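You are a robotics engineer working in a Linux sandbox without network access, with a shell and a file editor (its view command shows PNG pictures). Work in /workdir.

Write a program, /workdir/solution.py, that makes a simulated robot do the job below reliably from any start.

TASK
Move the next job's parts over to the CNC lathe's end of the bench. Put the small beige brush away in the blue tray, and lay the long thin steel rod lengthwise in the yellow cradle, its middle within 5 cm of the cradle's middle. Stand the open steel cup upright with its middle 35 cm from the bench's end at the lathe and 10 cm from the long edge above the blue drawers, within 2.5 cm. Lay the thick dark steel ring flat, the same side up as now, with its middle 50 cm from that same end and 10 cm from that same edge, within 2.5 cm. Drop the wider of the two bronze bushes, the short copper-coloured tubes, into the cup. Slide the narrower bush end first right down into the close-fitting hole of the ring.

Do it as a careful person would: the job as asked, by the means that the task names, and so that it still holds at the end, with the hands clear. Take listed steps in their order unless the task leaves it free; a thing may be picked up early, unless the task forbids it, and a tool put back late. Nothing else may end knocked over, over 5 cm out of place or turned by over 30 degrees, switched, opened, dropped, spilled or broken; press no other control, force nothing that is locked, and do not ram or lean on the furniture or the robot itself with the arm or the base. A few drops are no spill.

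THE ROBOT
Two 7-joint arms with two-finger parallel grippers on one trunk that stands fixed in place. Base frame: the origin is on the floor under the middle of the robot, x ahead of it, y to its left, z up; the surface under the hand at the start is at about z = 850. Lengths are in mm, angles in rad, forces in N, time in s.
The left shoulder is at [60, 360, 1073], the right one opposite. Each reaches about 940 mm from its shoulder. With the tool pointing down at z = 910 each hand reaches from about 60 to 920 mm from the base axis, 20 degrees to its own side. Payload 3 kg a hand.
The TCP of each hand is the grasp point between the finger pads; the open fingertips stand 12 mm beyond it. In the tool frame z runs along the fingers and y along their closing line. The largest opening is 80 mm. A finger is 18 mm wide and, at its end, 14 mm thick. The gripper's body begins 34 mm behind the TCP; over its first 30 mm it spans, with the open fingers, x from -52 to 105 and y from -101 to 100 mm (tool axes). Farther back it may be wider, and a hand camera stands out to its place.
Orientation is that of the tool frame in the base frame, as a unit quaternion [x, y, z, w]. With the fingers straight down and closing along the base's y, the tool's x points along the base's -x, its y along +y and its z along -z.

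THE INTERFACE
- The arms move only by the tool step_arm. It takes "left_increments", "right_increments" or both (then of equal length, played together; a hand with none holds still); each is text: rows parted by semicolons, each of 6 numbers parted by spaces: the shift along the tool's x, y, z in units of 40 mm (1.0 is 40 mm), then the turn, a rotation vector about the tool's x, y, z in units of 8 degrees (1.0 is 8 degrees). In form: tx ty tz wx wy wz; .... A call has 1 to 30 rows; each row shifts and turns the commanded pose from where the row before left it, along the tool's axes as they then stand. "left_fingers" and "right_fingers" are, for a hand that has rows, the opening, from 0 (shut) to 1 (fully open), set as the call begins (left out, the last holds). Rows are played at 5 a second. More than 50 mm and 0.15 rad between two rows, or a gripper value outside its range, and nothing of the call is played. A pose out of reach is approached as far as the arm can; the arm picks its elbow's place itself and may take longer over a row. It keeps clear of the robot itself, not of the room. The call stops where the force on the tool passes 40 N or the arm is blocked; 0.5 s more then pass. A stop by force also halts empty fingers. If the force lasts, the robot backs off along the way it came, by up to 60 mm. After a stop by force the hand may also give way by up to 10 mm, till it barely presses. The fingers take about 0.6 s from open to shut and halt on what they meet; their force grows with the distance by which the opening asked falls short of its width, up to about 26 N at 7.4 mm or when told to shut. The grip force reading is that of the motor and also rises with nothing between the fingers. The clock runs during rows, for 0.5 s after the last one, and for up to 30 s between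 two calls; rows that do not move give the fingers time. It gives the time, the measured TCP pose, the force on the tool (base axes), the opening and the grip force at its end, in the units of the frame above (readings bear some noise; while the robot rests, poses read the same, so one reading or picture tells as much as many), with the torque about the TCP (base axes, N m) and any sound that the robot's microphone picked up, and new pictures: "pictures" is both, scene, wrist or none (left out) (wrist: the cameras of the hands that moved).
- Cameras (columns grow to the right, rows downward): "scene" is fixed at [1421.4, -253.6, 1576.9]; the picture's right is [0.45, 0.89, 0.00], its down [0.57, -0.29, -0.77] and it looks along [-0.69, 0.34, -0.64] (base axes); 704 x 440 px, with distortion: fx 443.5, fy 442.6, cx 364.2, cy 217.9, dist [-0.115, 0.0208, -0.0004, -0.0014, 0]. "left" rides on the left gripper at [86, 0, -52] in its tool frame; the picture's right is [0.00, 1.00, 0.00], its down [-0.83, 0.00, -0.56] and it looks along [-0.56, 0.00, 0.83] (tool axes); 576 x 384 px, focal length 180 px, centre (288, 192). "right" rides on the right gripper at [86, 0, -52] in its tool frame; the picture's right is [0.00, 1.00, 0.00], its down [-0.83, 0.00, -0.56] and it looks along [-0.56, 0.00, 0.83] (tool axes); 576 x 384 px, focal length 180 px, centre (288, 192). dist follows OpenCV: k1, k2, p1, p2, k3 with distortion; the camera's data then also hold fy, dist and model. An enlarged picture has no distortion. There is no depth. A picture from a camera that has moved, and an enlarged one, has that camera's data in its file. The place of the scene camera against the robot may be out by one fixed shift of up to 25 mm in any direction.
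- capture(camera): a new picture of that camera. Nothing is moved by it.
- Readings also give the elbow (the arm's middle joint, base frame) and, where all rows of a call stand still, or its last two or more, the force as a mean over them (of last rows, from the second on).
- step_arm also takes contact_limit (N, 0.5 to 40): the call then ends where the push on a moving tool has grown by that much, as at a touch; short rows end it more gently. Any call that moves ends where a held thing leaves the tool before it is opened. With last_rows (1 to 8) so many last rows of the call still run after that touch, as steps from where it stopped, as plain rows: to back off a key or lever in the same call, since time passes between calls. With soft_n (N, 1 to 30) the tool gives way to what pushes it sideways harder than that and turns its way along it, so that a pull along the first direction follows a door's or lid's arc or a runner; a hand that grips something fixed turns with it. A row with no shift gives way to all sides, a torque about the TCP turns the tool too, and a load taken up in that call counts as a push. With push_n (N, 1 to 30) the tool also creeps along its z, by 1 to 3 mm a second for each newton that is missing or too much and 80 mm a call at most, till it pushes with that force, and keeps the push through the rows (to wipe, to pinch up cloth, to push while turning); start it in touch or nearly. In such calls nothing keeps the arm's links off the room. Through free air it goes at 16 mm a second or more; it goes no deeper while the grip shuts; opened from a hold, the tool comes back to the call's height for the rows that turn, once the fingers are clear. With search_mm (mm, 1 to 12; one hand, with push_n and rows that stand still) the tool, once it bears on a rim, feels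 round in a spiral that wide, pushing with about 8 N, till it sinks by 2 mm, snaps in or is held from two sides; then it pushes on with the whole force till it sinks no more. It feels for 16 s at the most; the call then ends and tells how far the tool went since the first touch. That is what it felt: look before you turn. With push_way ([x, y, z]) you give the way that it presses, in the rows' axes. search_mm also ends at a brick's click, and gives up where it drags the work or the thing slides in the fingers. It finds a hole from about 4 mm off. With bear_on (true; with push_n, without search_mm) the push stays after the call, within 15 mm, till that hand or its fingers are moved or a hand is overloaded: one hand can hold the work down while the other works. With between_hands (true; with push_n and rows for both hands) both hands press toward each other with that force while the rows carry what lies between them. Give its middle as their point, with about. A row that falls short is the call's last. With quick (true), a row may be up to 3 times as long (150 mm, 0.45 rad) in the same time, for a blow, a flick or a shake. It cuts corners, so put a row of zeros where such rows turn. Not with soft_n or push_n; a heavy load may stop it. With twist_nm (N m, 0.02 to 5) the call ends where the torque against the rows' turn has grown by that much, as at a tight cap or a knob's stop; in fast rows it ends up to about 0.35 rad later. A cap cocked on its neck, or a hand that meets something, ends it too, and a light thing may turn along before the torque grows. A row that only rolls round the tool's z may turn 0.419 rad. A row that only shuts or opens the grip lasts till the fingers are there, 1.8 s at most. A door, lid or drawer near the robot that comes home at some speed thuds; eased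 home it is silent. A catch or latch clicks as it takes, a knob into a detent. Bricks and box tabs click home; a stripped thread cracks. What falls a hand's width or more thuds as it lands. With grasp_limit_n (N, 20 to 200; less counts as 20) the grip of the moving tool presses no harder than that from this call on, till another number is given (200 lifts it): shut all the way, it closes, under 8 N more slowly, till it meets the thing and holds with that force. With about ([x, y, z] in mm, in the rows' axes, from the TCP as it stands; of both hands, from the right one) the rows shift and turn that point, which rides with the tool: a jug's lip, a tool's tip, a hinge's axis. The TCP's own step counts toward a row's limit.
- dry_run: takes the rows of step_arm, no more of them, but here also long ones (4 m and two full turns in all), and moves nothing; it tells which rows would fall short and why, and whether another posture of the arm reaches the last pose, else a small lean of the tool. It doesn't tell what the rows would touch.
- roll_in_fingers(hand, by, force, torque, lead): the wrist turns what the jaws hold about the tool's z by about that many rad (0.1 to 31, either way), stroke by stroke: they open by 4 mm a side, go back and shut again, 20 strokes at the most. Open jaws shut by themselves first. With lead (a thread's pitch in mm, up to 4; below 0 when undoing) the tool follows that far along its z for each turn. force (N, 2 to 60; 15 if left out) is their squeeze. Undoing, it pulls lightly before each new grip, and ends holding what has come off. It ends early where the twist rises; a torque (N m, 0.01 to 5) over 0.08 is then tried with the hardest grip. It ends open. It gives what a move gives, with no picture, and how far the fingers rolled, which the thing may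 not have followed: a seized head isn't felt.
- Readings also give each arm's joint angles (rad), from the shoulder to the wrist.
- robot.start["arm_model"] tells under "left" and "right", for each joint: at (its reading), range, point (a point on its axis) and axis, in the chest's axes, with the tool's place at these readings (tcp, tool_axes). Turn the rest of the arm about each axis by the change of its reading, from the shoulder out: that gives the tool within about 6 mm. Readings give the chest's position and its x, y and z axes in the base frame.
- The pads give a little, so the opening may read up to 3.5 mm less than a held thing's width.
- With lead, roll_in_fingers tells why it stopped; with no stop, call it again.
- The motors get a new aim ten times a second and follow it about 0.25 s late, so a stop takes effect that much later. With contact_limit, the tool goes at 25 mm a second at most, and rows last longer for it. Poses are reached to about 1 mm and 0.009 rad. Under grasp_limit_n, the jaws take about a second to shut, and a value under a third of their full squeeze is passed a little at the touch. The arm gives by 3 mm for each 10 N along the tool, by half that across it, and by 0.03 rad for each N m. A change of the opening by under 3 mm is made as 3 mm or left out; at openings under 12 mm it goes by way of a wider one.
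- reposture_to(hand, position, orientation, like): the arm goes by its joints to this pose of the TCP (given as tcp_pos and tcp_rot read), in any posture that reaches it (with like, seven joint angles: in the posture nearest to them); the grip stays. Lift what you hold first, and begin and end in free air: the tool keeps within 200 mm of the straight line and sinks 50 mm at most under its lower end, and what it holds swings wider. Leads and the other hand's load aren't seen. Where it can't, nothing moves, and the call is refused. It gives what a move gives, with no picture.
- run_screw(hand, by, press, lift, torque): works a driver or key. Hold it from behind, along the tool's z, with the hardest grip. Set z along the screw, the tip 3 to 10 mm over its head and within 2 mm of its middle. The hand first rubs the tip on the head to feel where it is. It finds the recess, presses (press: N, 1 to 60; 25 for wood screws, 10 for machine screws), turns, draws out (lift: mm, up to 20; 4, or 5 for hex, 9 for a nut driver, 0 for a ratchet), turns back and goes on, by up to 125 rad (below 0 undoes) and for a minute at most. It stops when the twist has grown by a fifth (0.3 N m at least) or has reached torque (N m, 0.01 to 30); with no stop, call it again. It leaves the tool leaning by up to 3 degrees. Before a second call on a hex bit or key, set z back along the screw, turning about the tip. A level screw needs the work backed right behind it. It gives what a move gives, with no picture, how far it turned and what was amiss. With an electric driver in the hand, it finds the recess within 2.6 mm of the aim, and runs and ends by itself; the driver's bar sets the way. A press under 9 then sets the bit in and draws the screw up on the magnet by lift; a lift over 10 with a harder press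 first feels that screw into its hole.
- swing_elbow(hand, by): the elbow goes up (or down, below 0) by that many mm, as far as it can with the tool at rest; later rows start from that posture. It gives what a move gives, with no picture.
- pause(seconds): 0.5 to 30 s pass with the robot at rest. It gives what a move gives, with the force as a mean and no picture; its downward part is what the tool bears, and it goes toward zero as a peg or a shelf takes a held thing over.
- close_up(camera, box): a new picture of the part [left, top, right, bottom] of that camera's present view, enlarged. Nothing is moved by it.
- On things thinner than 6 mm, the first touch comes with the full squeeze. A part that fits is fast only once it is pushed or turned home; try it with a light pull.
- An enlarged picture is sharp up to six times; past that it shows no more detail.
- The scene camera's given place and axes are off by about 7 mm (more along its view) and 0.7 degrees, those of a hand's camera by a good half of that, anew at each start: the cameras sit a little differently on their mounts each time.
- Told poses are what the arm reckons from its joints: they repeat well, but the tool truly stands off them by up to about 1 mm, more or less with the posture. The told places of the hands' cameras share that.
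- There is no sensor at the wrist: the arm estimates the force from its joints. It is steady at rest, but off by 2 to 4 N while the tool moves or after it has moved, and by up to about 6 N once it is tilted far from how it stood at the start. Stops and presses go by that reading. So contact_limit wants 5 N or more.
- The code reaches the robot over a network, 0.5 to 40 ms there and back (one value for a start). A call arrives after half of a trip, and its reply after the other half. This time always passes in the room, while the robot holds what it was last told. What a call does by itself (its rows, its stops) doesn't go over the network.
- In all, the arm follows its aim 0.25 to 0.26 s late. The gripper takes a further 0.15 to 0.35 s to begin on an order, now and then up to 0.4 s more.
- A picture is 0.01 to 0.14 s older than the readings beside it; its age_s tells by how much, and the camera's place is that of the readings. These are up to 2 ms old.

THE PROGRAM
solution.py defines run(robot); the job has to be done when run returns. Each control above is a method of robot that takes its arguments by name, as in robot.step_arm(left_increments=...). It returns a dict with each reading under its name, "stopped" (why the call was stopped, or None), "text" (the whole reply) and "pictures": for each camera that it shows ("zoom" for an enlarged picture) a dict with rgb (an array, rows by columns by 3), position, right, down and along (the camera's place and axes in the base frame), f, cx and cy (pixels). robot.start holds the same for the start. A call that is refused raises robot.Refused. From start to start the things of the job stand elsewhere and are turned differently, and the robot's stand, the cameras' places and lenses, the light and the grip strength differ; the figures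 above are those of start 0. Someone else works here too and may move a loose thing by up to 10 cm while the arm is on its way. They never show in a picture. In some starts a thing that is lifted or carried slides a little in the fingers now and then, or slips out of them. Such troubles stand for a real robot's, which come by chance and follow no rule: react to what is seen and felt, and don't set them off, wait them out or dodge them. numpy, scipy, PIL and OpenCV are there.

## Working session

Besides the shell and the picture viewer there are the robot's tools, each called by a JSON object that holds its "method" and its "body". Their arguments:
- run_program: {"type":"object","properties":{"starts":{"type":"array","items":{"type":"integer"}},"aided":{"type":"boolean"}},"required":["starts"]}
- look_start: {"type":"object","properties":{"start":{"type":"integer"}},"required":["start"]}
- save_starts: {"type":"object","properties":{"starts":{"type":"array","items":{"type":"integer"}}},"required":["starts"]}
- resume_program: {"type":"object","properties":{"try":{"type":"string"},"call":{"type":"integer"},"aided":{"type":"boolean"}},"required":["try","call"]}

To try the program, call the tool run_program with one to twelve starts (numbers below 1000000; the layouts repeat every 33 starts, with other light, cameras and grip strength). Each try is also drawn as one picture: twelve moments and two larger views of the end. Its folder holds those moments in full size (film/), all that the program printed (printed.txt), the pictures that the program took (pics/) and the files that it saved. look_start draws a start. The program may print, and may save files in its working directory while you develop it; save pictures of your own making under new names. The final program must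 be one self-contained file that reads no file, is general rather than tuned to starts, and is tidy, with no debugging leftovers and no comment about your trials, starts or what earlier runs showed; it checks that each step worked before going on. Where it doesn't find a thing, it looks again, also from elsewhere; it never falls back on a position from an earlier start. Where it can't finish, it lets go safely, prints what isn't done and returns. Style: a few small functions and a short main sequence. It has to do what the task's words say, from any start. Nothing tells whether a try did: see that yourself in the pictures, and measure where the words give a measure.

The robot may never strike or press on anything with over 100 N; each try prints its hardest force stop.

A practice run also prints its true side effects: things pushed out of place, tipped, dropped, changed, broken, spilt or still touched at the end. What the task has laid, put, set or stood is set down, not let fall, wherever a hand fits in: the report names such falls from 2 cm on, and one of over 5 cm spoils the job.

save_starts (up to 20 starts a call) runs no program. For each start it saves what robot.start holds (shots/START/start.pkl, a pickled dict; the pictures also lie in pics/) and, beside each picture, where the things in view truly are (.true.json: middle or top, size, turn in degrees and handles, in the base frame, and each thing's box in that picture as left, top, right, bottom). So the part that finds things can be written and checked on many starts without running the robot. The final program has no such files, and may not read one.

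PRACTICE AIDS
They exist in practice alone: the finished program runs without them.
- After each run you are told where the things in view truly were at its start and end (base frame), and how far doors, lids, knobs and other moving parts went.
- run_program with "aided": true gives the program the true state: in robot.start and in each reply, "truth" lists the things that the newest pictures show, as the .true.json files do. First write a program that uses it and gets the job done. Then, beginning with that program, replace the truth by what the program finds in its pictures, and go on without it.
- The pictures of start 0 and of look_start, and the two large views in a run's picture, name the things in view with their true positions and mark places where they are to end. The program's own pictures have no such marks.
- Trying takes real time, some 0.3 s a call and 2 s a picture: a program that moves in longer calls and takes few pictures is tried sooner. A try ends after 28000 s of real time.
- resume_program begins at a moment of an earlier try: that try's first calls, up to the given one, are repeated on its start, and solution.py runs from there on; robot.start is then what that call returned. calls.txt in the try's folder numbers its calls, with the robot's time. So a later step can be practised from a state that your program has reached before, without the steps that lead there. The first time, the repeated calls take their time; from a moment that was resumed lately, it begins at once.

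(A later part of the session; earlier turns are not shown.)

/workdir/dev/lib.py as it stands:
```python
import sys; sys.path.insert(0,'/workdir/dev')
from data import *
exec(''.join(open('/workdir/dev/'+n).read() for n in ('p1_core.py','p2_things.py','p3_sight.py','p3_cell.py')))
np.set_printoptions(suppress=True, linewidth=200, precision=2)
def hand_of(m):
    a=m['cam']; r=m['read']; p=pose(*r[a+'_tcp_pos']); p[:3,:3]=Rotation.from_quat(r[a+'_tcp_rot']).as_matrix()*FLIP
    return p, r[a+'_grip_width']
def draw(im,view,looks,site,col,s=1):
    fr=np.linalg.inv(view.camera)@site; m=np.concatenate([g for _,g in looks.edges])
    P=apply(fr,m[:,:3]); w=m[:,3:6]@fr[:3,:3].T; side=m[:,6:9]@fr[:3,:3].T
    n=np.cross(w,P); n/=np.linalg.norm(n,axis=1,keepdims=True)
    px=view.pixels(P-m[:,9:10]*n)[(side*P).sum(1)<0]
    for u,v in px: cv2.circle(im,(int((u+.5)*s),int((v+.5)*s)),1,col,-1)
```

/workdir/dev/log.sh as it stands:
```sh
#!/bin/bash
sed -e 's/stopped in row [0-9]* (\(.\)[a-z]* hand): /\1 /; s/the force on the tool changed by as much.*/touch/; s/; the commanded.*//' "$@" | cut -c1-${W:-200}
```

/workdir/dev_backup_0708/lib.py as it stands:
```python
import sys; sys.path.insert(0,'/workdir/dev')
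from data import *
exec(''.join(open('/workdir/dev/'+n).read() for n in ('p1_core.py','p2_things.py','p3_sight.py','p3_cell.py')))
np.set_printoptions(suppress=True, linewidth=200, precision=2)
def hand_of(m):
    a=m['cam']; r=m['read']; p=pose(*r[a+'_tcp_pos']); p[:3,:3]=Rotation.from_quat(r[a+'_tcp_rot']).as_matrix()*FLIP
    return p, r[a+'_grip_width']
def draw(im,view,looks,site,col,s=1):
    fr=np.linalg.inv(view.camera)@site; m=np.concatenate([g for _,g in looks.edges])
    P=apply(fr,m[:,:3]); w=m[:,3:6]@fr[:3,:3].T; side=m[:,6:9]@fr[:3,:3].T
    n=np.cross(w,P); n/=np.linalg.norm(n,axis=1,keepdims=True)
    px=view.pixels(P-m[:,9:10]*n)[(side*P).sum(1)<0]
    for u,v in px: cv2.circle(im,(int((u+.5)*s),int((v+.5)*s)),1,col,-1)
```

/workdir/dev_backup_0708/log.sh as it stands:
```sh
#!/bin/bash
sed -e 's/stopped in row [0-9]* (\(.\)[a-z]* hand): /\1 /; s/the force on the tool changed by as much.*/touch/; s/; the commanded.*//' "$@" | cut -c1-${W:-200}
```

{"method": "run_program", "body": {"starts": [173,175,176,177,178,179,180,181,182,183,184], "aided": true}}

```text
start 173: the program ran to its end; ended at 436 s after 188 calls; force stops 0; side effects: none; picture: runs/027_start173/film.png
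truly, at the start (base frame, mm): small hand brush middle [790.0, -200.0, 877.0], turned 0.0 degrees; bush tray top [938.0, 281.0, 854.0], turned 145.0 degrees; long drift middle [560.0, 266.0, 858.0], turned 112.0 degrees; yellow cradle seat top [790.0, -200.0, 877.0], turned -90.0 degrees; steel housing middle [577.0, -24.0, 880.0], turned -165.0 degrees; bench front strip top [645.0, 100.0, 850.0], turned -90.0 degrees; ring gauge middle [765.0, 119.0, 862.0], turned -108.0 degrees; large bronze bush middle [683.0, 330.0, 867.0], turned -131.0 degrees; small bronze bush middle [655.0, 231.0, 867.0], turned 174.0 degrees; ring gauge bore top [765.0, 119.0, 850.0], turned -108.0 degrees; yellow cradle middle [790.0, -200.0, 881.0], turned -90.0 degrees; right bench drawer middle [697.0, -217.0, 734.0], slid to 0.0 (shut 0.0, open 400.0); left bench drawer middle [697.0, 417.0, 734.0], slid to 0.0 (shut 0.0, open 400.0)
truly, at the end (base frame, mm): small hand brush middle [930.0, 297.0, 871.0], turned 169.0 degrees; bush tray top [938.0, 281.0, 854.0], turned 145.0 degrees; long drift middle [790.0, -190.0, 868.0], turned 90.0 degrees; yellow cradle seat top [790.0, -200.0, 877.0], turned -90.0 degrees; steel housing middle [622.0, -246.0, 880.0], turned 180.0 degrees; bench front strip top [645.0, 100.0, 850.0], turned -90.0 degrees; ring gauge middle [620.0, -99.0, 862.0], turned -107.0 degrees; large bronze bush middle [623.0, -246.0, 875.0], turned -116.0 degrees; small bronze bush middle [621.0, -99.0, 867.0], turned 144.0 degrees; ring gauge bore top [620.0, -99.0, 850.0], turned -107.0 degrees; lube button middle [400.0, -612.0, 1078.0], slid to -0.0 (shut 0.0, open 4.0); lathe emergency stop middle [440.0, -595.0, 1205.0], slid to 0.0 (shut 0.0, open 7.0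); spindle jog button middle [500.0, -612.0, 1078.0], slid to -0.0 (shut 0.0, open 4.0); turret index button middle [600.0, -612.0, 1078.0], slid to -0.0 (shut 0.0, open 4.0); work light switch middle [610.0, -607.0, 1208.0], turned to 30.0 degrees (shut -30.0, open 30.0); chuck button middle [700.0, -612.0, 1078.0], slid to -0.0 (shut 0.0, open 4.0)
truly, parts that move: right bench drawer slides from 0 (shut) to 400 (open) mm: 0 at the start, 0 to 0 on the way, 0 at the end; left bench drawer slides from 0 (shut) to 400 (open) mm: 0 at the start, 0 to 0 on the way, 0 at the end; turret index button slides from 0 (shut) to 4 (open) mm: -0 at the start, -0 to -0 on the way, -0 at the end; chuck button slides from 0 (shut) to 4 (open) mm: -0 at the start, -0 to -0 on the way, -0 at the end; work light switch turns from -30 (shut) to 30 (open) degrees: 30 at the start, 30 to 30 on the way, 30 at the end; spindle jog button slides from 0 (shut) to 4 (open) mm: -0 at the start, -0 to -0 on the way, -0 at the end; lube button slides from 0 (shut) to 4 (open) mm: -0 at the start, -0 to -0 on the way, -0 at the end; lathe emergency stop slides from 0 (shut) to 7 (open) mm: 0 at the start, 0 to 0 on the way, 0 at the end

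start 175: the program ran to its end; ended at 475 s after 209 calls; force stops 0; side effects: none; picture: runs/027_start175/film.png
truly, at the start (base frame, mm): small hand brush middle [790.0, -250.0, 877.0], turned 0.0 degrees; bush tray top [929.0, 226.0, 854.0], turned -157.0 degrees; long drift middle [714.0, 410.0, 858.0], turned -153.0 degrees; yellow cradle seat top [790.0, -250.0, 877.0], turned -90.0 degrees; steel housing middle [634.0, -132.0, 880.0], turned -130.0 degrees; bench front strip top [645.0, 50.0, 850.0], turned -90.0 degrees; ring gauge middle [583.0, 78.0, 862.0], turned 98.0 degrees; large bronze bush middle [635.0, 156.0, 867.0], turned 5.0 degrees; small bronze bush middle [579.0, 151.0, 867.0], turned 0.0 degrees; ring gauge bore top [583.0, 78.0, 850.0], turned 98.0 degrees; yellow cradle middle [790.0, -250.0, 881.0], turned -90.0 degrees
truly, at the end (base frame, mm): small hand brush middle [922.0, 222.0, 871.0], turned 11.0 degrees; bush tray top [929.0, 226.0, 854.0], turned -157.0 degrees; long drift middle [790.0, -257.0, 868.0], turned -90.0 degrees; yellow cradle seat top [790.0, -250.0, 877.0], turned -90.0 degrees; steel housing middle [620.0, -303.0, 880.0], turned -145.0 degrees; bench front strip top [645.0, 50.0, 850.0], turned -90.0 degrees; ring gauge middle [618.0, -148.0, 862.0], turned 68.0 degrees; large bronze bush middle [620.0, -302.0, 875.0], turned -25.0 degrees; small bronze bush middle [618.0, -148.0, 867.0], turned -27.0 degrees; ring gauge bore top [618.0, -148.0, 850.0], turned 68.0 degrees; lathe emergency stop middle [440.0, -645.0, 1205.0], slid to 0.0 (shut 0.0, open 7.0); lube button middle [400.0, -662.0, 1078.0], slid to -0.0 (shut 0.0, open 4.0); spindle jog button middle [500.0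, -662.0, 1078.0], slid to -0.0 (shut 0.0, open 4.0); turret index button middle [600.0, -662.0, 1078.0], slid to -0.0 (shut 0.0, open 4.0)
truly, parts that move: right bench drawer slides from 0 (shut) to 400 (open) mm: 0 at the start, 0 to 0 on the way, 0 at the end; turret index button slides from 0 (shut) to 4 (open) mm: -0 at the start, -0 to -0 on the way, -0 at the end; chuck button slides from 0 (shut) to 4 (open) mm: -0 at the start, -0 to -0 on the way, -0 at the end; spindle jog button slides from 0 (shut) to 4 (open) mm: -0 at the start, -0 to -0 on the way, -0 at the end; cycle stop button slides from 0 (shut) to 4 (open) mm: -0 at the start, -0 to -0 on the way, -0 at the end; lathe emergency stop slides from 0 (shut) to 7 (open) mm: 0 at the start, 0 to 0 on the way, 0 at the end; lube button slides from 0 (shut) to 4 (open) mm: -0 at the start, -0 to -0 on the way, -0 at the end; kitchen scale tare button slides from 0 (shut) to 2 (open) mm: -0 at the start, -0 to -0 on the way, -0 at the end

start 176: the program ran to its end; ended at 464 s after 208 calls; force stops 0; side effects: none; picture: runs/027_start176/film.png
truly, at the start (base frame, mm): small hand brush middle [790.0, -200.0, 877.0], turned 0.0 degrees; bush tray top [940.0, 254.0, 854.0], turned 127.0 degrees; long drift middle [709.0, 402.0, 858.0], turned -179.0 degrees; yellow cradle seat top [790.0, -200.0, 877.0], turned -90.0 degrees; steel housing middle [564.0, 167.0, 880.0], turned 93.0 degrees; bench front strip top [645.0, 100.0, 850.0], turned -90.0 degrees; ring gauge middle [584.0, -128.0, 862.0], turned 90.0 degrees; large bronze bush middle [692.0, 222.0, 867.0], turned 50.0 degrees; small bronze bush middle [636.0, 132.0, 867.0], turned -5.0 degrees; ring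 gauge bore top [584.0, -128.0, 850.0], turned 90.0 degrees; yellow cradle middle [790.0, -200.0, 881.0], turned -90.0 degrees; work light switch middle [610.0, -607.0, 1208.0], turned to 30.0 degrees (shut -30.0, open 30.0); lathe emergency stop middle [440.0, -595.0, 1205.0], slid to 0.0 (shut 0.0, open 7.0); turret index button middle [600.0, -612.0, 1078.0], slid to -0.0 (shut 0.0, open 4.0); spindle jog button middle [500.0, -612.0, 1078.0], slid to -0.0 (shut 0.0, open 4.0); chuck button middle [700.0, -612.0, 1078.0], slid to -0.0 (shut 0.0, open 4.0)
truly, at the end (base frame, mm): small hand brush middle [930.0, 266.0, 871.0], turned -17.0 degrees; bush tray top [940.0, 254.0, 854.0], turned 127.0 degrees; long drift middle [690.0, 10.0, 858.0], turned 165.0 degrees; yellow cradle seat top [790.0, -200.0, 877.0], turned -90.0 degrees; steel housing middle [621.0, -244.0, 880.0], turned 92.0 degrees; bench front strip top [645.0, 100.0, 850.0], turned -90.0 degrees; ring gauge middle [621.0, -89.0, 862.0], turned 106.0 degrees; large bronze bush middle [622.0, -244.0, 875.0], turned 64.0 degrees; small bronze bush middle [621.0, -89.0, 867.0], turned -20.0 degrees; ring gauge bore top [621.0, -89.0, 850.0], turned 106.0 degrees; lube button middle [400.0, -612.0, 1078.0], slid to -0.0 (shut 0.0, open 4.0); lathe emergency stop middle [440.0, -595.0, 1205.0], slid to 0.0 (shut 0.0, open 7.0); spindle jog button middle [500.0, -612.0, 1078.0], slid to -0.0 (shut 0.0, open 4.0); turret index button middle [600.0, -612.0, 1078.0], slid to -0.0 (shut 0.0, open 4.0); work light switch middle [610.0, -607.0, 1208.0], turned to 30.0 degrees (shut -30.0, open 30.0); chuck button middle [700.0, -612.0, 1078.0], slid to -0.0 (shut 0.0, open 4.0)
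truly, parts that move: work light switch turns from -30 (shut) to 30 (open) degrees: 30 at the start, 30 to 30 on the way, 30 at the end; lathe emergency stop slides from 0 (shut) to 7 (open) mm: 0 at the start, 0 to 0 on the way, 0 at the end; turret index button slides from 0 (shut) to 4 (open) mm: -0 at the start, -0 to -0 on the way, -0 at the end; spindle jog button slides from 0 (shut) to 4 (open) mm: -0 at the start, -0 to -0 on the way, -0 at the end; chuck button slides from 0 (shut) to 4 (open) mm: -0 at the start, -0 to -0 on the way, -0 at the end; right bench drawer slides from 0 (shut) to 400 (open) mm: 0 at the start, 0 to 0 on the way, 0 at the end; lube button slides from 0 (shut) to 4 (open) mm: -0 at the start, -0 to -0 on the way, -0 at the end; kitchen scale tare button slides from 0 (shut) to 2 (open) mm: -0 at the start, -0 to -0 on the way, -0 at the end
Not done: no hand can bring the rod to its place

start 177: the program ran to its end; ended at 471 s after 205 calls; force stops 0; side effects: none; picture: runs/027_start177/film.png
truly, at the start (base frame, mm): small hand brush middle [790.0, -200.0, 877.0], turned 0.0 degrees; bush tray top [852.0, 121.0, 854.0], turned 101.0 degrees; long drift middle [761.0, 392.0, 858.0], turned 40.0 degrees; yellow cradle seat top [790.0, -200.0, 877.0], turned -90.0 degrees; steel housing middle [609.0, -104.0, 880.0], turned -171.0 degrees; bench front strip top [645.0, 100.0, 850.0], turned -90.0 degrees; ring gauge middle [700.0, 40.0, 862.0], turned -90.0 degrees; large bronze bush middle [601.0, 345.0, 867.0], turned 38.0 degrees; small bronze bush middle [550.0, 151.0, 867.0], turned 72.0 degrees; ring gauge bore top [700.0, 40.0, 850.0], turned -90.0 degrees; lathe emergency stop middle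 [440.0, -595.0, 1205.0], slid to 0.0 (shut 0.0, open 7.0); spindle jog button middle [500.0, -612.0, 1078.0], slid to -0.0 (shut 0.0, open 4.0); lube button middle [400.0, -612.0, 1078.0], slid to -0.0 (shut 0.0, open 4.0); work light switch middle [610.0, -607.0, 1208.0], turned to 30.0 degrees (shut -30.0, open 30.0); turret index button middle [600.0, -612.0, 1078.0], slid to -0.0 (shut 0.0, open 4.0); yellow cradle middle [790.0, -200.0, 881.0], turned -90.0 degrees
truly, at the end (base frame, mm): small hand brush middle [849.0, 138.0, 871.0], turned -43.0 degrees; bush tray top [852.0, 121.0, 854.0], turned 101.0 degrees; long drift middle [790.0, -190.0, 868.0], turned 90.0 degrees; yellow cradle seat top [790.0, -200.0, 877.0], turned -90.0 degrees; steel housing middle [620.0, -249.0, 880.0], turned 174.0 degrees; bench front strip top [645.0, 100.0, 850.0], turned -90.0 degrees; ring gauge middle [621.0, -95.0, 862.0], turned -105.0 degrees; large bronze bush middle [621.0, -250.0, 875.0], turned -81.0 degrees; small bronze bush middle [621.0, -95.0, 867.0], turned 58.0 degrees; ring gauge bore top [621.0, -95.0, 850.0], turned -105.0 degrees; lube button middle [400.0, -612.0, 1078.0], slid to -0.0 (shut 0.0, open 4.0); lathe emergency stop middle [440.0, -595.0, 1205.0], slid to 0.0 (shut 0.0, open 7.0); spindle jog button middle [500.0, -612.0, 1078.0], slid to -0.0 (shut 0.0, open 4.0); turret index button middle [600.0, -612.0, 1078.0], slid to -0.0 (shut 0.0, open 4.0); work light switch middle [610.0, -607.0, 1208.0], turned to 30.0 degrees (shut -30.0, open 30.0); chuck button middle [700.0, -612.0, 1078.0], slid to -0.0 (shut 0.0, open 4.0)
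truly, parts that move: lathe emergency stop slides from 0 (shut) to 7 (open) mm: 0 at the start, 0 to 0 on the way, 0 at the end; spindle jog button slides from 0 (shut) to 4 (open) mm: -0 at the start, -0 to -0 on the way, -0 at the end; lube button slides from 0 (shut) to 4 (open) mm: -0 at the start, -0 to -0 on the way, -0 at the end; work light switch turns from -30 (shut) to 30 (open) degrees: 30 at the start, 30 to 30 on the way, 30 at the end; turret index button slides from 0 (shut) to 4 (open) mm: -0 at the start, -0 to -0 on the way, -0 at the end; chuck button slides from 0 (shut) to 4 (open) mm: -0 at the start, -0 to -0 on the way, -0 at the end; right bench drawer slides from 0 (shut) to 400 (open) mm: 0 at the start, 0 to 0 on the way, 0 at the end; kitchen scale tare button slides from 0 (shut) to 2 (open) mm: -0 at the start, -0 to -0 on the way, -0 at the end

start 178: the program ran to its end; ended at 1013 s after 464 calls; force stops 0; side effects: swarf brush tipped; picture: runs/027_start178/film.png
truly, at the start (base frame, mm): small hand brush middle [790.0, -250.0, 877.0], turned 0.0 degrees; bush tray top [899.0, 81.0, 854.0], turned 9.0 degrees; long drift middle [634.0, 449.0, 858.0], turned 70.0 degrees; yellow cradle seat top [790.0, -250.0, 877.0], turned -90.0 degrees; steel housing middle [572.0, 27.0, 880.0], turned 5.0 degrees; bench front strip top [645.0, 50.0, 850.0], turned -90.0 degrees; ring gauge middle [562.0, -92.0, 862.0], turned 17.0 degrees; large bronze bush middle [679.0, -2.0, 867.0], turned 134.0 degrees; small bronze bush middle [543.0, 97.0, 867.0], turned 89.0 degrees; ring gauge bore top [562.0, -92.0, 850.0], turned 17.0 degrees; yellow cradle middle [790.0, -250.0, 881.0], turned -90.0 degrees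; work light switch middle [610.0, -657.0, 1208.0], turned to 30.0 degrees (shut -30.0, open 30.0); turret index button middle [600.0, -662.0, 1078.0], slid to -0.0 (shut 0.0, open 4.0); chuck button middle [700.0, -662.0, 1078.0], slid to -0.0 (shut 0.0, open 4.0); speed dial middle [750.0, -657.0, 1208.0], turned to 0.0 degrees (shut -50.0, open 50.0); right bench drawer middle [697.0, -267.0, 734.0], slid to 0.0 (shut 0.0, open 400.0)
truly, at the end (base frame, mm): small hand brush middle [884.0, 68.0, 871.0], turned -15.0 degrees; bush tray top [899.0, 81.0, 854.0], turned 9.0 degrees; long drift middle [789.0, -241.0, 868.0], turned 90.0 degrees; yellow cradle seat top [790.0, -250.0, 877.0], turned -90.0 degrees; steel housing middle [618.0, -295.0, 880.0], turned -75.0 degrees; bench front strip top [645.0, 50.0, 850.0], turned -90.0 degrees; ring gauge middle [616.0, -151.0, 862.0], turned 33.0 degrees; large bronze bush middle [618.0, -295.0, 875.0], turned 116.0 degrees; small bronze bush middle [616.0, -151.0, 867.0], turned 56.0 degrees; ring gauge bore top [616.0, -151.0, 850.0], turned 33.0 degrees; lathe emergency stop middle [440.0, -645.0, 1205.0], slid to 0.0 (shut 0.0, open 7.0); lube button middle [400.0, -662.0, 1078.0], slid to -0.0 (shut 0.0, open 4.0); spindle jog button middle [500.0, -662.0, 1078.0], slid to -0.0 (shut 0.0, open 4.0); turret index button middle [600.0, -662.0, 1078.0], slid to -0.0 (shut 0.0, open 4.0); work light switch middle [610.0, -657.0, 1208.0], turned to 30.0 degrees (shut -30.0, open 30.0)
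truly, parts that move: work light switch turns from -30 (shut) to 30 (open) degrees: 30 at the start, 30 to 30 on the way, 30 at the end; turret index button slides from 0 (shut) to 4 (open) mm: -0 at the start, -0 to -0 on the way, -0 at the end; chuck button slides from 0 (shut) to 4 (open) mm: -0 at the start, -0 to -0 on the way, -0 at the end; speed dial turns from -50 (shut) to 50 (open) degrees: 0 at the start, 0 to 0 on the way, 0 at the end; right bench drawer slides from 0 (shut) to 400 (open) mm: 0 at the start, 0 to 0 on the way, 0 at the end; spindle jog button slides from 0 (shut) to 4 (open) mm: -0 at the start, -0 to -0 on the way, -0 at the end; lathe emergency stop slides from 0 (shut) to 7 (open) mm: 0 at the start, 0 to 0 on the way, 0 at the end; lube button slides from 0 (shut) to 4 (open) mm: -0 at the start, -0 to -0 on the way, -0 at the end
Trying again, as the brush was lost on the way.
Trying again, as the rod was lost on the way.
Trying again, as the rod was lost on the way.
Trying again, as the wide bush was lost on the way.
Trying again, as the narrow bush was lost on the way.
Not done: the brush was not found

start 179: the program ran to its end; ended at 509 s after 229 calls; force stops 0; side effects: none; picture: runs/027_start179/film.png
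truly, at the start (base frame, mm): small hand brush middle [790.0, -250.0, 877.0], turned 0.0 degrees; bush tray top [902.0, 271.0, 854.0], turned 54.0 degrees; long drift middle [579.0, 362.0, 858.0], turned 124.0 degrees; yellow cradle seat top [790.0, -250.0, 877.0], turned -90.0 degrees; steel housing middle [703.0, 153.0, 880.0], turned 176.0 degrees; bench front strip top [645.0, 50.0, 850.0], turned -90.0 degrees; ring gauge middle [624.0, -182.0, 862.0], turned -164.0 degrees; large bronze bush middle [688.0, -29.0, 867.0], turned 157.0 degrees; small bronze bush middle [567.0, 70.0, 867.0], turned -62.0 degrees; ring gauge bore top [624.0, -182.0, 850.0], turned -164.0 degrees; yellow cradle middle [790.0, -250.0, 881.0], turned -90.0 degrees; work light switch middle [610.0, -657.0, 1208.0], turned to 30.0 degrees (shut -30.0, open 30.0); lathe emergency stop middle [440.0, -645.0, 1205.0], slid to 0.0 (shut 0.0, open 7.0); turret index button middle [600.0, -662.0, 1078.0], slid to -0.0 (shut 0.0, open 4.0); spindle jog button middle [500.0, -662.0, 1078.0], slid to -0.0 (shut 0.0, open 4.0); right bench drawer middle [697.0, -267.0, 734.0], slid to 0.0 (shut 0.0, open 400.0)
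truly, at the end (base frame, mm): small hand brush middle [891.0, 256.0, 871.0], turned 5.0 degrees; bush tray top [902.0, 271.0, 854.0], turned 54.0 degrees; long drift middle [791.0, -242.0, 868.0], turned 90.0 degrees; yellow cradle seat top [790.0, -250.0, 877.0], turned -90.0 degrees; steel housing middle [620.0, -297.0, 880.0], turned 74.0 degrees; bench front strip top [645.0, 50.0, 850.0], turned -90.0 degrees; ring gauge middle [617.0, -153.0, 862.0], turned -178.0 degrees; large bronze bush middle [621.0, -297.0, 875.0], turned 75.0 degrees; small bronze bush middle [617.0, -153.0, 867.0], turned -76.0 degrees; ring gauge bore top [617.0, -153.0, 850.0], turned -178.0 degrees; lathe emergency stop middle [440.0, -645.0, 1205.0], slid to 0.0 (shut 0.0, open 7.0); lube button middle [400.0, -662.0, 1078.0], slid to -0.0 (shut 0.0, open 4.0); spindle jog button middle [500.0, -662.0, 1078.0], slid to -0.0 (shut 0.0, open 4.0); turret index button middle [600.0, -662.0, 1078.0], slid to -0.0 (shut 0.0, open 4.0); work light switch middle [610.0, -657.0, 1208.0], turned to 30.0 degrees (shut -30.0, open 30.0)
truly, parts that move: work light switch turns from -30 (shut) to 30 (open) degrees: 30 at the start, 30 to 30 on the way, 30 at the end; lathe emergency stop slides from 0 (shut) to 7 (open) mm: 0 at the start, 0 to 0 on the way, 0 at the end; turret index button slides from 0 (shut) to 4 (open) mm: -0 at the start, -0 to -0 on the way, -0 at the end; spindle jog button slides from 0 (shut) to 4 (open) mm: -0 at the start, -0 to -0 on the way, -0 at the end; right bench drawer slides from 0 (shut) to 400 (open) mm: 0 at the start, 0 to 0 on the way, 0 at the end; chuck button slides from 0 (shut) to 4 (open) mm: -0 at the start, -0 to -0 on the way, -0 at the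 end; lube button slides from 0 (shut) to 4 (open) mm: -0 at the start, -0 to -0 on the way, -0 at the end; kitchen scale tare button slides from 0 (shut) to 2 (open) mm: -0 at the start, -0 to -0 on the way, -0 at the end
Trying again, as the brush was lost on the way.
Trying again, as the wide bush was lost on the way.

start 180: the program ran to its end; ended at 510 s after 239 calls; force stops 0; side effects: none; picture: runs/027_start180/film.png
truly, at the start (base frame, mm): small hand brush middle [790.0, -250.0, 877.0], turned 0.0 degrees; bush tray top [871.0, 149.0, 854.0], turned 161.0 degrees; long drift middle [705.0, 221.0, 858.0], turned -90.0 degrees; yellow cradle seat top [790.0, -250.0, 877.0], turned -90.0 degrees; steel housing middle [631.0, -105.0, 880.0], turned -7.0 degrees; bench front strip top [645.0, 50.0, 850.0], turned -90.0 degrees; ring gauge middle [749.0, -14.0, 862.0], turned -87.0 degrees; large bronze bush middle [603.0, 142.0, 867.0], turned 6.0 degrees; small bronze bush middle [568.0, 213.0, 867.0], turned -122.0 degrees; ring gauge bore top [749.0, -14.0, 850.0], turned -87.0 degrees; lathe emergency stop middle [440.0, -645.0, 1205.0], slid to 0.0 (shut 0.0, open 7.0); spindle jog button middle [500.0, -662.0, 1078.0], slid to -0.0 (shut 0.0, open 4.0); turret index button middle [600.0, -662.0, 1078.0], slid to -0.0 (shut 0.0, open 4.0); yellow cradle middle [790.0, -250.0, 881.0], turned -90.0 degrees; lube button middle [400.0, -662.0, 1078.0], slid to -0.0 (shut 0.0, open 4.0); chuck button middle [700.0, -662.0, 1078.0], slid to -0.0 (shut 0.0, open 4.0)
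truly, at the end (base frame, mm): small hand brush middle [856.0, 153.0, 871.0], turned 161.0 degrees; bush tray top [871.0, 149.0, 854.0], turned 161.0 degrees; long drift middle [791.0, -259.0, 868.0], turned -90.0 degrees; yellow cradle seat top [790.0, -250.0, 877.0], turned -90.0 degrees; steel housing middle [622.0, -295.0, 880.0], turned -37.0 degrees; bench front strip top [645.0, 50.0, 850.0], turned -90.0 degrees; ring gauge middle [617.0, -148.0, 862.0], turned -73.0 degrees; large bronze bush middle [622.0, -294.0, 875.0], turned -54.0 degrees; small bronze bush middle [617.0, -148.0, 867.0], turned -153.0 degrees; ring gauge bore top [617.0, -148.0, 850.0], turned -73.0 degrees; lathe emergency stop middle [440.0, -645.0, 1205.0], slid to 0.0 (shut 0.0, open 7.0); lube button middle [400.0, -662.0, 1078.0], slid to -0.0 (shut 0.0, open 4.0); spindle jog button middle [500.0, -662.0, 1078.0], slid to -0.0 (shut 0.0, open 4.0); turret index button middle [600.0, -662.0, 1078.0], slid to -0.0 (shut 0.0, open 4.0)
truly, parts that move: lathe emergency stop slides from 0 (shut) to 7 (open) mm: 0 at the start, 0 to 0 on the way, 0 at the end; spindle jog button slides from 0 (shut) to 4 (open) mm: -0 at the start, -0 to -0 on the way, -0 at the end; turret index button slides from 0 (shut) to 4 (open) mm: -0 at the start, -0 to -0 on the way, -0 at the end; lube button slides from 0 (shut) to 4 (open) mm: -0 at the start, -0 to -0 on the way, -0 at the end; chuck button slides from 0 (shut) to 4 (open) mm: -0 at the start, -0 to -0 on the way, -0 at the end; right bench drawer slides from 0 (shut) to 400 (open) mm: 0 at the start, 0 to 0 on the way, 0 at the end; cycle stop button slides from 0 (shut) to 4 (open) mm: -0 at the start, -0 to -0 on the way, -0 at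 the end; kitchen scale tare button slides from 0 (shut) to 2 (open) mm: -0 at the start, -0 to -0 on the way, -0 at the end
Trying again, as the brush was lost on the way.
Trying again, as the narrow bush was lost on the way.
Trying again, as the narrow bush was lost on the way.

start 181: the program ran to its end; ended at 1040 s after 413 calls; force stops 0; side effects: swarf brush tipped; picture: runs/027_start181/film.png
truly, at the start (base frame, mm): small hand brush middle [790.0, -250.0, 877.0], turned 0.0 degrees; bush tray top [956.0, 160.0, 854.0], turned -133.0 degrees; long drift middle [557.0, 296.0, 858.0], turned 70.0 degrees; yellow cradle seat top [790.0, -250.0, 877.0], turned -90.0 degrees; steel housing middle [576.0, -65.0, 880.0], turned -129.0 degrees; bench front strip top [645.0, 50.0, 850.0], turned -90.0 degrees; ring gauge middle [745.0, 95.0, 862.0], turned 35.0 degrees; large bronze bush middle [757.0, 274.0, 867.0], turned -42.0 degrees; small bronze bush middle [646.0, 270.0, 867.0], turned 132.0 degrees; ring gauge bore top [745.0, 95.0, 850.0], turned 35.0 degrees; yellow cradle middle [790.0, -250.0, 881.0], turned -90.0 degrees; work light switch middle [610.0, -657.0, 1208.0], turned to 30.0 degrees (shut -30.0, open 30.0); lathe emergency stop middle [440.0, -645.0, 1205.0], slid to 0.0 (shut 0.0, open 7.0); turret index button middle [600.0, -662.0, 1078.0], slid to -0.0 (shut 0.0, open 4.0); spindle jog button middle [500.0, -662.0, 1078.0], slid to -0.0 (shut 0.0, open 4.0); speed dial middle [750.0, -657.0, 1208.0], turned to 0.0 degrees (shut -50.0, open 50.0)
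truly, at the end (base frame, mm): small hand brush middle [766.0, -26.0, 868.0], turned 62.0 degrees; bush tray top [956.0, 160.0, 854.0], turned -133.0 degrees; long drift middle [789.0, -254.0, 868.0], turned 90.0 degrees; yellow cradle seat top [790.0, -250.0, 877.0], turned -90.0 degrees; steel housing middle [621.0, -303.0, 880.0], turned -159.0 degrees; bench front strip top [645.0, 50.0, 850.0], turned -90.0 degrees; ring gauge middle [617.0, -157.0, 862.0], turned 52.0 degrees; large bronze bush middle [621.0, -304.0, 875.0], turned -108.0 degrees; small bronze bush middle [617.0, -157.0, 867.0], turned 102.0 degrees; ring gauge bore top [617.0, -157.0, 850.0], turned 52.0 degrees; lathe emergency stop middle [440.0, -645.0, 1205.0], slid to 0.0 (shut 0.0, open 7.0); lube button middle [400.0, -662.0, 1078.0], slid to -0.0 (shut 0.0, open 4.0); spindle jog button middle [500.0, -662.0, 1078.0], slid to -0.0 (shut 0.0, open 4.0); turret index button middle [600.0, -662.0, 1078.0], slid to -0.0 (shut 0.0, open 4.0); work light switch middle [610.0, -657.0, 1208.0], turned to 30.0 degrees (shut -30.0, open 30.0)
truly, parts that move: work light switch turns from -30 (shut) to 30 (open) degrees: 30 at the start, 30 to 30 on the way, 30 at the end; lathe emergency stop slides from 0 (shut) to 7 (open) mm: 0 at the start, 0 to 0 on the way, 0 at the end; turret index button slides from 0 (shut) to 4 (open) mm: -0 at the start, -0 to -0 on the way, -0 at the end; spindle jog button slides from 0 (shut) to 4 (open) mm: -0 at the start, -0 to -0 on the way, -0 at the end; speed dial turns from -50 (shut) to 50 (open) degrees: 0 at the start, 0 to 0 on the way, 0 at the end; right bench drawer slides from 0 (shut) to 400 (open) mm: 0 at the start, 0 to 0 on the way, 0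 at the end; chuck button slides from 0 (shut) to 4 (open) mm: -0 at the start, -0 to -0 on the way, -0 at the end; lube button slides from 0 (shut) to 4 (open) mm: -0 at the start, -0 to -0 on the way, -0 at the end
Trying again, as the brush was lost on the way.
Not done: the brush does not get to its place

start 182: the program ran to its end; ended at 489 s after 212 calls; force stops 0; side effects: none; picture: runs/027_start182/film.png
truly, at the start (base frame, mm): small hand brush middle [790.0, -200.0, 877.0], turned 0.0 degrees; bush tray top [872.0, 276.0, 854.0], turned -129.0 degrees; long drift middle [579.0, 423.0, 858.0], turned 126.0 degrees; yellow cradle seat top [790.0, -200.0, 877.0], turned -90.0 degrees; steel housing middle [564.0, 16.0, 880.0], turned 133.0 degrees; bench front strip top [645.0, 100.0, 850.0], turned -90.0 degrees; ring gauge middle [754.0, 43.0, 862.0], turned 65.0 degrees; large bronze bush middle [721.0, 139.0, 867.0], turned -99.0 degrees; small bronze bush middle [645.0, 176.0, 867.0], turned 150.0 degrees; ring gauge bore top [754.0, 43.0, 850.0], turned 65.0 degrees; yellow cradle middle [790.0, -200.0, 881.0], turned -90.0 degrees; lathe emergency stop middle [440.0, -595.0, 1205.0], slid to 0.0 (shut 0.0, open 7.0); spindle jog button middle [500.0, -612.0, 1078.0], slid to -0.0 (shut 0.0, open 4.0); turret index button middle [600.0, -612.0, 1078.0], slid to -0.0 (shut 0.0, open 4.0); blue bush tray middle [872.0, 276.0, 865.0], turned -129.0 degrees
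truly, at the end (base frame, mm): small hand brush middle [861.0, 262.0, 871.0], turned -165.0 degrees; bush tray top [872.0, 276.0, 854.0], turned -129.0 degrees; long drift middle [790.0, -192.0, 868.0], turned 90.0 degrees; yellow cradle seat top [790.0, -200.0, 877.0], turned -90.0 degrees; steel housing middle [621.0, -249.0, 880.0], turned 119.0 degrees; bench front strip top [645.0, 100.0, 850.0], turned -90.0 degrees; ring gauge middle [617.0, -101.0, 862.0], turned 94.0 degrees; large bronze bush middle [619.0, -250.0, 875.0], turned -159.0 degrees; small bronze bush middle [617.0, -101.0, 867.0], turned 120.0 degrees; ring gauge bore top [617.0, -101.0, 850.0], turned 94.0 degrees; lube button middle [400.0, -612.0, 1078.0], slid to -0.0 (shut 0.0, open 4.0); lathe emergency stop middle [440.0, -595.0, 1205.0], slid to 0.0 (shut 0.0, open 7.0); spindle jog button middle [500.0, -612.0, 1078.0], slid to -0.0 (shut 0.0, open 4.0); turret index button middle [600.0, -612.0, 1078.0], slid to -0.0 (shut 0.0, open 4.0)
truly, parts that move: lathe emergency stop slides from 0 (shut) to 7 (open) mm: 0 at the start, 0 to 0 on the way, 0 at the end; spindle jog button slides from 0 (shut) to 4 (open) mm: -0 at the start, -0 to -0 on the way, -0 at the end; turret index button slides from 0 (shut) to 4 (open) mm: -0 at the start, -0 to -0 on the way, -0 at the end; chuck button slides from 0 (shut) to 4 (open) mm: -0 at the start, -0 to -0 on the way, -0 at the end; right bench drawer slides from 0 (shut) to 400 (open) mm: 0 at the start, 0 to 0 on the way, 0 at the end; cycle stop button slides from 0 (shut) to 4 (open) mm: -0 at the start, -0 to -0 on the way, -0 at the end; lube button slides from 0 (shut) to 4 (open) mm: -0 at the start, -0 to -0 on the way, -0 at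 the end; kitchen scale tare button slides from 0 (shut) to 2 (open) mm: -0 at the start, -0 to -0 on the way, -0 at the end

start 183: the program ran to its end; ended at 1047 s after 413 calls; force stops 0; side effects: swarf brush tipped; small hand brush was let fall 4 cm into its place; picture: runs/027_start183/film.png
truly, at the start (base frame, mm): small hand brush middle [840.0, -200.0, 877.0], turned 0.0 degrees; bush tray top [916.0, 279.0, 854.0], turned 99.0 degrees; long drift middle [733.0, 261.0, 858.0], turned 88.0 degrees; yellow cradle seat top [840.0, -200.0, 877.0], turned -90.0 degrees; steel housing middle [632.0, -58.0, 880.0], turned 160.0 degrees; bench front strip top [695.0, 100.0, 850.0], turned -90.0 degrees; ring gauge middle [794.0, 4.0, 862.0], turned 179.0 degrees; large bronze bush middle [658.0, 276.0, 867.0], turned -104.0 degrees; small bronze bush middle [613.0, 352.0, 867.0], turned 162.0 degrees; ring gauge bore top [794.0, 4.0, 850.0], turned 179.0 degrees; yellow cradle middle [840.0, -200.0, 881.0], turned -90.0 degrees; work light switch middle [660.0, -607.0, 1208.0], turned to 30.0 degrees (shut -30.0, open 30.0); turret index button middle [650.0, -612.0, 1078.0], slid to -0.0 (shut 0.0, open 4.0); right bench drawer middle [747.0, -217.0, 734.0], slid to 0.0 (shut 0.0, open 400.0); chuck button middle [750.0, -612.0, 1078.0], slid to -0.0 (shut 0.0, open 4.0); lathe emergency stop middle [490.0, -595.0, 1205.0], slid to 0.0 (shut 0.0, open 7.0)
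truly, at the end (base frame, mm): small hand brush middle [673.0, 129.0, 868.0], turned 61.0 degrees; bush tray top [916.0, 279.0, 854.0], turned 99.0 degrees; long drift middle [841.0, -205.0, 868.0], turned -90.0 degrees; yellow cradle seat top [840.0, -200.0, 877.0], turned -90.0 degrees; steel housing middle [671.0, -248.0, 880.0], turned 145.0 degrees; bench front strip top [695.0, 100.0, 850.0], turned -90.0 degrees; ring gauge middle [674.0, -93.0, 862.0], turned -148.0 degrees; large bronze bush middle [672.0, -251.0, 875.0], turned 148.0 degrees; small bronze bush middle [674.0, -93.0, 867.0], turned 133.0 degrees; ring gauge bore top [674.0, -93.0, 850.0], turned -148.0 degrees; lube button middle [450.0, -612.0, 1078.0], slid to -0.0 (shut 0.0, open 4.0); lathe emergency stop middle [490.0, -595.0, 1205.0], slid to 0.0 (shut 0.0, open 7.0); spindle jog button middle [550.0, -612.0, 1078.0], slid to -0.0 (shut 0.0, open 4.0); main switch middle [490.0, -609.0, 1408.0], turned to 45.0 degrees (shut -45.0, open 45.0); turret index button middle [650.0, -612.0, 1078.0], slid to -0.0 (shut 0.0, open 4.0); work light switch middle [660.0, -607.0, 1208.0], turned to 30.0 degrees (shut -30.0, open 30.0)
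truly, parts that move: work light switch turns from -30 (shut) to 30 (open) degrees: 30 at the start, 30 to 30 on the way, 30 at the end; turret index button slides from 0 (shut) to 4 (open) mm: -0 at the start, -0 to -0 on the way, -0 at the end; right bench drawer slides from 0 (shut) to 400 (open) mm: 0 at the start, 0 to 0 on the way, 0 at the end; chuck button slides from 0 (shut) to 4 (open) mm: -0 at the start, -0 to -0 on the way, -0 at the end; lathe emergency stop slides from 0 (shut) to 7 (open) mm: 0 at the start, 0 to 0 on the way, 0 at the end; spindle jog button slides from 0 (shut) to 4 (open) mm: -0 at the start, -0 to -0 on the way, -0 at the end; lube button slides from 0 (shut) to 4 (open) mm: -0 at the start, -0 to -0 on the way, -0 at the end; main switch turns from -45 (shut) to 45 (open) degrees: 45 at the start, 45 to 45 on the way, 45 at the end
Trying again, as the brush was lost on the way.
Trying again, as the ring was lost on the way.
Trying again, as the wide bush was lost on the way.
Not done: the brush does not get to its place

start 184: the program ran to its end; ended at 461 s after 202 calls; force stops 0; side effects: none; picture: runs/027_start184/film.png
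truly, at the start (base frame, mm): small hand brush middle [840.0, -200.0, 877.0], turned 0.0 degrees; bush tray top [925.0, 263.0, 854.0], turned 164.0 degrees; long drift middle [763.0, 480.0, 858.0], turned 17.0 degrees; yellow cradle seat top [840.0, -200.0, 877.0], turned -90.0 degrees; steel housing middle [652.0, 76.0, 880.0], turned -128.0 degrees; bench front strip top [695.0, 100.0, 850.0], turned -90.0 degrees; ring gauge middle [639.0, -64.0, 862.0], turned -62.0 degrees; large bronze bush middle [694.0, 170.0, 867.0], turned -152.0 degrees; small bronze bush middle [608.0, 327.0, 867.0], turned 77.0 degrees; ring gauge bore top [639.0, -64.0, 850.0], turned -62.0 degrees; lathe emergency stop middle [490.0, -595.0, 1205.0], slid to 0.0 (shut 0.0, open 7.0); work light switch middle [660.0, -607.0, 1208.0], turned to 30.0 degrees (shut -30.0, open 30.0); spindle jog button middle [550.0, -612.0, 1078.0], slid to -0.0 (shut 0.0, open 4.0); turret index button middle [650.0, -612.0, 1078.0], slid to -0.0 (shut 0.0, open 4.0); yellow cradle middle [840.0, -200.0, 881.0], turned -90.0 degrees; lube button middle [450.0, -612.0, 1078.0], slid to -0.0 (shut 0.0, open 4.0)
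truly, at the end (base frame, mm): small hand brush middle [918.0, 264.0, 871.0], turned 164.0 degrees; bush tray top [925.0, 263.0, 854.0], turned 164.0 degrees; long drift middle [841.0, -194.0, 868.0], turned 90.0 degrees; yellow cradle seat top [840.0, -200.0, 877.0], turned -90.0 degrees; steel housing middle [671.0, -248.0, 880.0], turned -143.0 degrees; bench front strip top [695.0, 100.0, 850.0], turned -90.0 degrees; ring gauge middle [673.0, -93.0, 862.0], turned -63.0 degrees; large bronze bush middle [671.0, -249.0, 875.0], turned -152.0 degrees; small bronze bush middle [673.0, -93.0, 867.0], turned 45.0 degrees; ring gauge bore top [673.0, -93.0, 850.0], turned -63.0 degrees; lube button middle [450.0, -612.0, 1078.0], slid to -0.0 (shut 0.0, open 4.0); lathe emergency stop middle [490.0, -595.0, 1205.0], slid to 0.0 (shut 0.0, open 7.0); spindle jog button middle [550.0, -612.0, 1078.0], slid to -0.0 (shut 0.0, open 4.0); turret index button middle [650.0, -612.0, 1078.0], slid to -0.0 (shut 0.0, open 4.0); work light switch middle [660.0, -607.0, 1208.0], turned to 30.0 degrees (shut -30.0, open 30.0)
truly, parts that move: lathe emergency stop slides from 0 (shut) to 7 (open) mm: 0 at the start, 0 to 0 on the way, 0 at the end; work light switch turns from -30 (shut) to 30 (open) degrees: 30 at the start, 30 to 30 on the way, 30 at the end; spindle jog button slides from 0 (shut) to 4 (open) mm: -0 at the start, -0 to -0 on the way, -0 at the end; turret index button slides from 0 (shut) to 4 (open) mm: -0 at the start, -0 to -0 on the way, -0 at the end; lube button slides from 0 (shut) to 4 (open) mm: -0 at the start, -0 to -0 on the way, -0 at the end; chuck button slides from 0 (shut) to 4 (open) mm: -0 at the start, -0 to -0 on the way, -0 at the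 end; kitchen scale tare button slides from 0 (shut) to 2 (open) mm: -0 at the start, -0 to -0 on the way, -0 at the end; left bench drawer slides from 0 (shut) to 400 (open) mm: 0 at the start, 0 to 0 on the way, 0 at the end
```

```bash
cd /workdir; for s in 178 181 183; do echo == $s; W=230 dev/log.sh runs/027_start$s/log.txt | sed -n '/^brush/,$p' | head -24; done; echo == 176;  dev/log.sh runs/027_start176/log.txt | sed -n '/^rod/,$p' | head -40
```

```text
== 178
brush right relay [ 788.72 -246.99  888.5    -0.07   -0.     -0.  ] [ 0.   0.  28.5  0.  -0.  -0. ]
    [26] look r BRUS 0.82 [-1.4  0.1  0.   0. ]
    [28] look r BRUS 0.8 [-2.4 -0.5  0.   0. ]
      [33] stop [680.9, -248.7, 913.8] [0.7, -0.1, -1.0] 0.0 r the held thing left the tool
Trying again, as the brush was lost on the way.
    [36] look r BRUS 0.49 [-2.7 -1.9  0.   0. ] tilt 180
brush right relay [ 640.86 -243.31  878.5     1.19   -0.     -0.  ] [-13.    0.   28.5   0.   -0.   -0. ]
    [38] look r BRUS 0.46 [-16.    0.6   0.   -0. ] tilt 180
    [40] look r BRUS None [-16.    0.6   0.   -0. ] tilt 180
    [43] look r 
brush right relay [ 639.92 -227.55  878.5     1.17   -0.     -0.  ] [ 0.   0.  28.5  0.  -0.  -0. ]
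    [45] look r BRUS 0.5 [-2.7  0.2  0.  -0. ] tilt 180
    [47] look r BRUS None [-2.7  0.2  0.  -0. ] tilt 180
    [50] look r 
brush right relay [ 645.4  -214.83  878.5     1.17   -0.     -0.  ] [13.   0.  28.5  0.  -0.  -0. ]
    [52] look r BRUS 0.52 [-10.2   1.3   0.    0. ] tilt 180
    [54] look r BRUS None [-10.2   1.3   0.    0. ] tilt 180
    [57] look r 
brush right relay [ 633.04 -244.56  878.42    1.19   -0.08   -0.19] [-12.27   0.    28.42   0.    -0.21  -0.  ]
    [59] look r BRUS 0.58 [-12.3   1.1   0.   -0. ] tilt 180
    [61] look r BRUS None [-12.3   1.1   0.   -0. ] tilt 180
    [64] look r 
brush right relay [ 646.6  -209.58  878.5     1.19   -0.     -0.  ] [26.   0.  28.5  0.  -0.  -0. ]
    [66] look r BRUS 0.55 [-10.7   1.3   0.   -0. ] tilt 180
== 181
brush right relay [ 790.52 -248.64  888.5    -0.05   -0.     -0.  ] [ 0.   0.  28.5  0.  -0.  -0. ]
    [26] look r BRUS 0.83 [-0.1 -0.5  0.  -3.1]
    [28] look r BRUS 0.83 [ 0.2 -0.9  0.  -3.1]
      [34] stop [786.9, -54.0, 939.5] [-1.4, -1.0, -1.7] 0.0 r the held thing left the tool
Trying again, as the brush was lost on the way.
    [37] look r BRUS 0.55 [259.4 149.    0.    0.5] tilt 90
brush left direct [755.99 301.15 877.76  -1.56   0.01  -0.66] [-28.15   0.    27.76   0.     0.66  -0.  ]
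    [41] look l BRUS None [259.4 149.    0.    0.5] tilt 90
    [43] look l brus 0.69 [ 6.4 13.3  0.   0. ] tilt 90
brush right relay [751.74 -25.85 878.5    1.13  -0.    -0.  ] [-13.    0.   28.5   0.   -0.   -0. ]
    [47] look r BRUS None [ 6.4 13.3  0.   0. ] tilt 90
    [49] look r 
brush right relay [753.51 -38.   878.5    1.05  -0.    -0.  ] [-13.    0.   28.5   0.   -0.   -0. ]
    [51] look r BRUS None [-3.5  4.9  0.  -0. ] tilt 90
    [53] look r 
brush right relay [747.46 -49.99 878.5    1.05  -0.    -0.  ] [-26.    0.   28.5   0.   -0.   -0. ]
    [55] look r BRUS None [-3.9  4.3  0.  -0. ] tilt 90
    [57] look r 
brush right relay [766.46 -16.59 878.5    1.05  -0.    -0.  ] [13.   0.  28.5  0.  -0.  -0. ]
    [59] look r BRUS None [-4.5  4.4  0.  -0. ] tilt 90
    [61] look r 
brush right relay [772.51  -5.92 878.42   1.06   0.1    0.18] [25.27  0.   28.42  0.    0.21 -0.  ]
    [63] look r BRUS None [-4.5  4.2  0.  -0. ] tilt 90
    [65] look r 
== 183
brush right relay [ 835.86 -197.15  888.42   -0.06    0.21   -0.01] [-0.73  0.   28.42  0.    0.21 -0.  ]
    [26] look r BRUS 0.82 [-0.8  0.6  0.   0. ]
    [28] look r BRUS 0.78 [-0.6  1.4  0.  -0. ]
brush right relay [ 841.65 -270.4   888.42    0.01    0.21    0.  ] [25.27  0.   28.42  0.    0.21 -0.  ]
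    [31] look r BRUS 0.81 [-0.5  0.4  0.  -0. ]
    [33] look r BRUS 0.81 [-0.6  0.4  0.  -0. ]
    [41] look r HELD [ 0.9 -0.4 -2.3] tilt 4 w 35.3
      [43] stop [636.7, 118.2, 883.5] [0.3, -0.8, 0.8] 35.3 r touch
      [44] stop [637.0, 118.2, 880.7] [1.4, 1.6, -0.5] 35.3 r touch
      [45] stop [637.7, 118.0, 879.0] [1.1, 0.7, -0.6] 35.3 r touch
    [49] look r BRUS 0.81 [-0.8  1.6  0.   0. ]
brush left direct [617.1   98.3  878.03   0.79   0.37   0.37] [-1.75  0.   28.03  0.    0.52 -0.  ]
    [53] look l BRUS 0.81 [-1.6 -0.3  0.  -0. ]
    [55] look l BRUS 0.77 [-1.3 -0.5  0.  -0. ]
      [60] stop [711.6, 136.4, 919.2] [-0.5, 2.2, -0.3] 10.8 l the held thing left the tool
Trying again, as the brush was lost on the way.
    [63] look l BRUS None [ 26.5 -29.3   0.    0.5] tilt 90
    [65] look l brus None [ 26.5 -29.3   0.    0.5] tilt 90
    [67] look l brus None [ 26.5 -29.3   0.    0.5] tilt 90
    [70] look l brus None [ 26.5 -29.3   0.    0.5] tilt 90
    [74] look r brus None [ 26.5 -29.3   0.    0.5] tilt 90
    [76] look r brus None [ 26.5 -29.3   0.    0.5] tilt 90
    [80] look l brus None [ 26.5 -29.3   0.    0.5] tilt 90
    [82] look l brus None [ 26.5 -29.3   0.    0.5] tilt 90
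== 176
rod left relay [734.91 401.34 864.    -0.    -0.    -0.  ] [-28.     0.    14.     3.14  -0.    -0.  ]
    [66] look l ROD 0.58 [-0.5  1.3  0.  -0. ]
    [68] look l ROD 0.6 [-1.   0.8  0.  -0. ]
    [77] look l HELD [ 0.3  0.  -0.8] tilt 1 w 17.6
      [79] stop [677.2, 33.1, 864.6] [-1.1, 1.1, -0.1] 17.6 l touch
      [80] stop [676.5, 32.6, 864.8] [1.0, -0.9, -2.8] 17.6 l touch
    [84] look l ROD 0.65 [-0.3  0.5  0.   0. ]
rod right direct [676.22  32.41 864.    -0.26  -0.    -0.  ] [-28.     0.    14.     3.14  -0.    -0.  ]
    [88] look r ROD 0.54 [ 4.1 -1.4  0.   0. ]
    [90] look r ROD 0.48 [ 9.3 -0.2  0.   0. ]
cup right direct [563.69 167.95 890.5    0.26  -0.    -0.  ] [ 0.   0.  40.5  0.  -0.  -0. ]
    [93] look r CUP 0.61 [0.8 0.3 0. ]
    [95] look r CUP 0.63 [1.  0.4 0. ]
    [102] look r HELD [-0.8 -0.8  0.9] tilt 0 w 68.3
      [104] stop [621.7, -243.7, 890.2] [1.0, 0.7, -7.7] 68.3 r touch
      [105] stop [620.9, -243.4, 890.2] [0.8, 0.9, -8.6] 68.3 r touch
    [109] look r CUP 0.58 [ 0.4 -0.3  0. ]
ring left direct [ 565.38 -145.84  869.5    -0.79   -0.     -0.  ] [  0.  -26.6  19.5   0.   -0.   -0. ]
    [113] look l RING 0.73 [0.7 0.7 0. ]
    [115] look l RING 0.7 [0.5 0.5 0. ]
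    [121] look l HELD [ 0.7 -0.3 -0.3] tilt 0 w 26.2
      [123] stop [608.6, -117.1, 869.6] [0.4, -1.7, -5.7] 26.2 l touch
      [124] stop [607.9, -116.6, 869.7] [1.4, -2.6, -5.2] 26.2 l touch
    [128] look l RING 0.74 [0.5 1.1 0. ]
wide bush left direct [689.16 222.52 880.36  -1.05   0.14  -0.24] [-0.96  0.   30.36  0.    0.28 -0.  ]
    [130] look l WIDE 0.81 [0.3 1.  0. ]
    [132] look l WIDE 0.79 [0.1 0.7 0. ]
    [140] look l CUP 0.6 [0.7 0.9 0. ] | HELD [ 1.  -0.1 -0.2] tilt 0 w 37.8
    [145] look l WIDE 0.61 [0.3 1.9 0. ]
narrow bush right direct [635.77 133.85 880.     0.79  -0.    -0.  ] [ 0.  0. 30.  0. -0. -0.]
    [149] look r NARR 0.83 [-0.8  1.2  0. ]
    [151] look r NARR 0.62 [-1.7  0.2  0. ]
    [158] look r RING 0.76 [1.4 0.3 0. ] | HELD [ 1.5 -1.4 -0.7] tilt 0 w 31.6
      [160] stop [612.1, -74.9, 908.9] [0.2, 1.2, 1.6] 31.6 r touch
      [161] stop [611.8, -74.9, 908.9] [0.1, 1.0, 2.8] 31.6 r touch
   slide depth 15.4
    [170] look r NARR 0.87 [-0.8  2.   0.5]
    [175] look l 
    [177] look l 
    [181] look r 
```

```bash
cd /workdir; cat dev/slips.py; python3 dev/slips.py 2>&1 | tail -70
```

```text
import sys,re; sys.path.insert(0,'dev')
from lib import *
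for d in sys.argv[1:]:
    M=pickle.load(open(d+'/meta.pkl','rb')); L=open(d+'/log.txt').read().split('\n')
    for i,l in enumerate(L):
        if 'left the tool' in l:
            n=int(re.search(r'\[(\d+)\]',l)[1]); stop=re.search(r'stop (\[.*?\])',l)[1]
            head=[x for x in L[:i] if re.match(r'\w[\w ]* (left|right) (direct|relay)',x)][-1]; name=re.match(r'(.*?) (left|right)',head)[1]
            a=[m for m in M if m['n']<n][-1]['truth'][name]; b=[m for m in M if m['n']>n][0]['truth'][name]
            print(d[-10:],name,head.split('[')[1][:22],'stop',stop,'| from',a['centre'],a['yaw'],'to',b['centre'],b['yaw'],b.get('tilt'))
```

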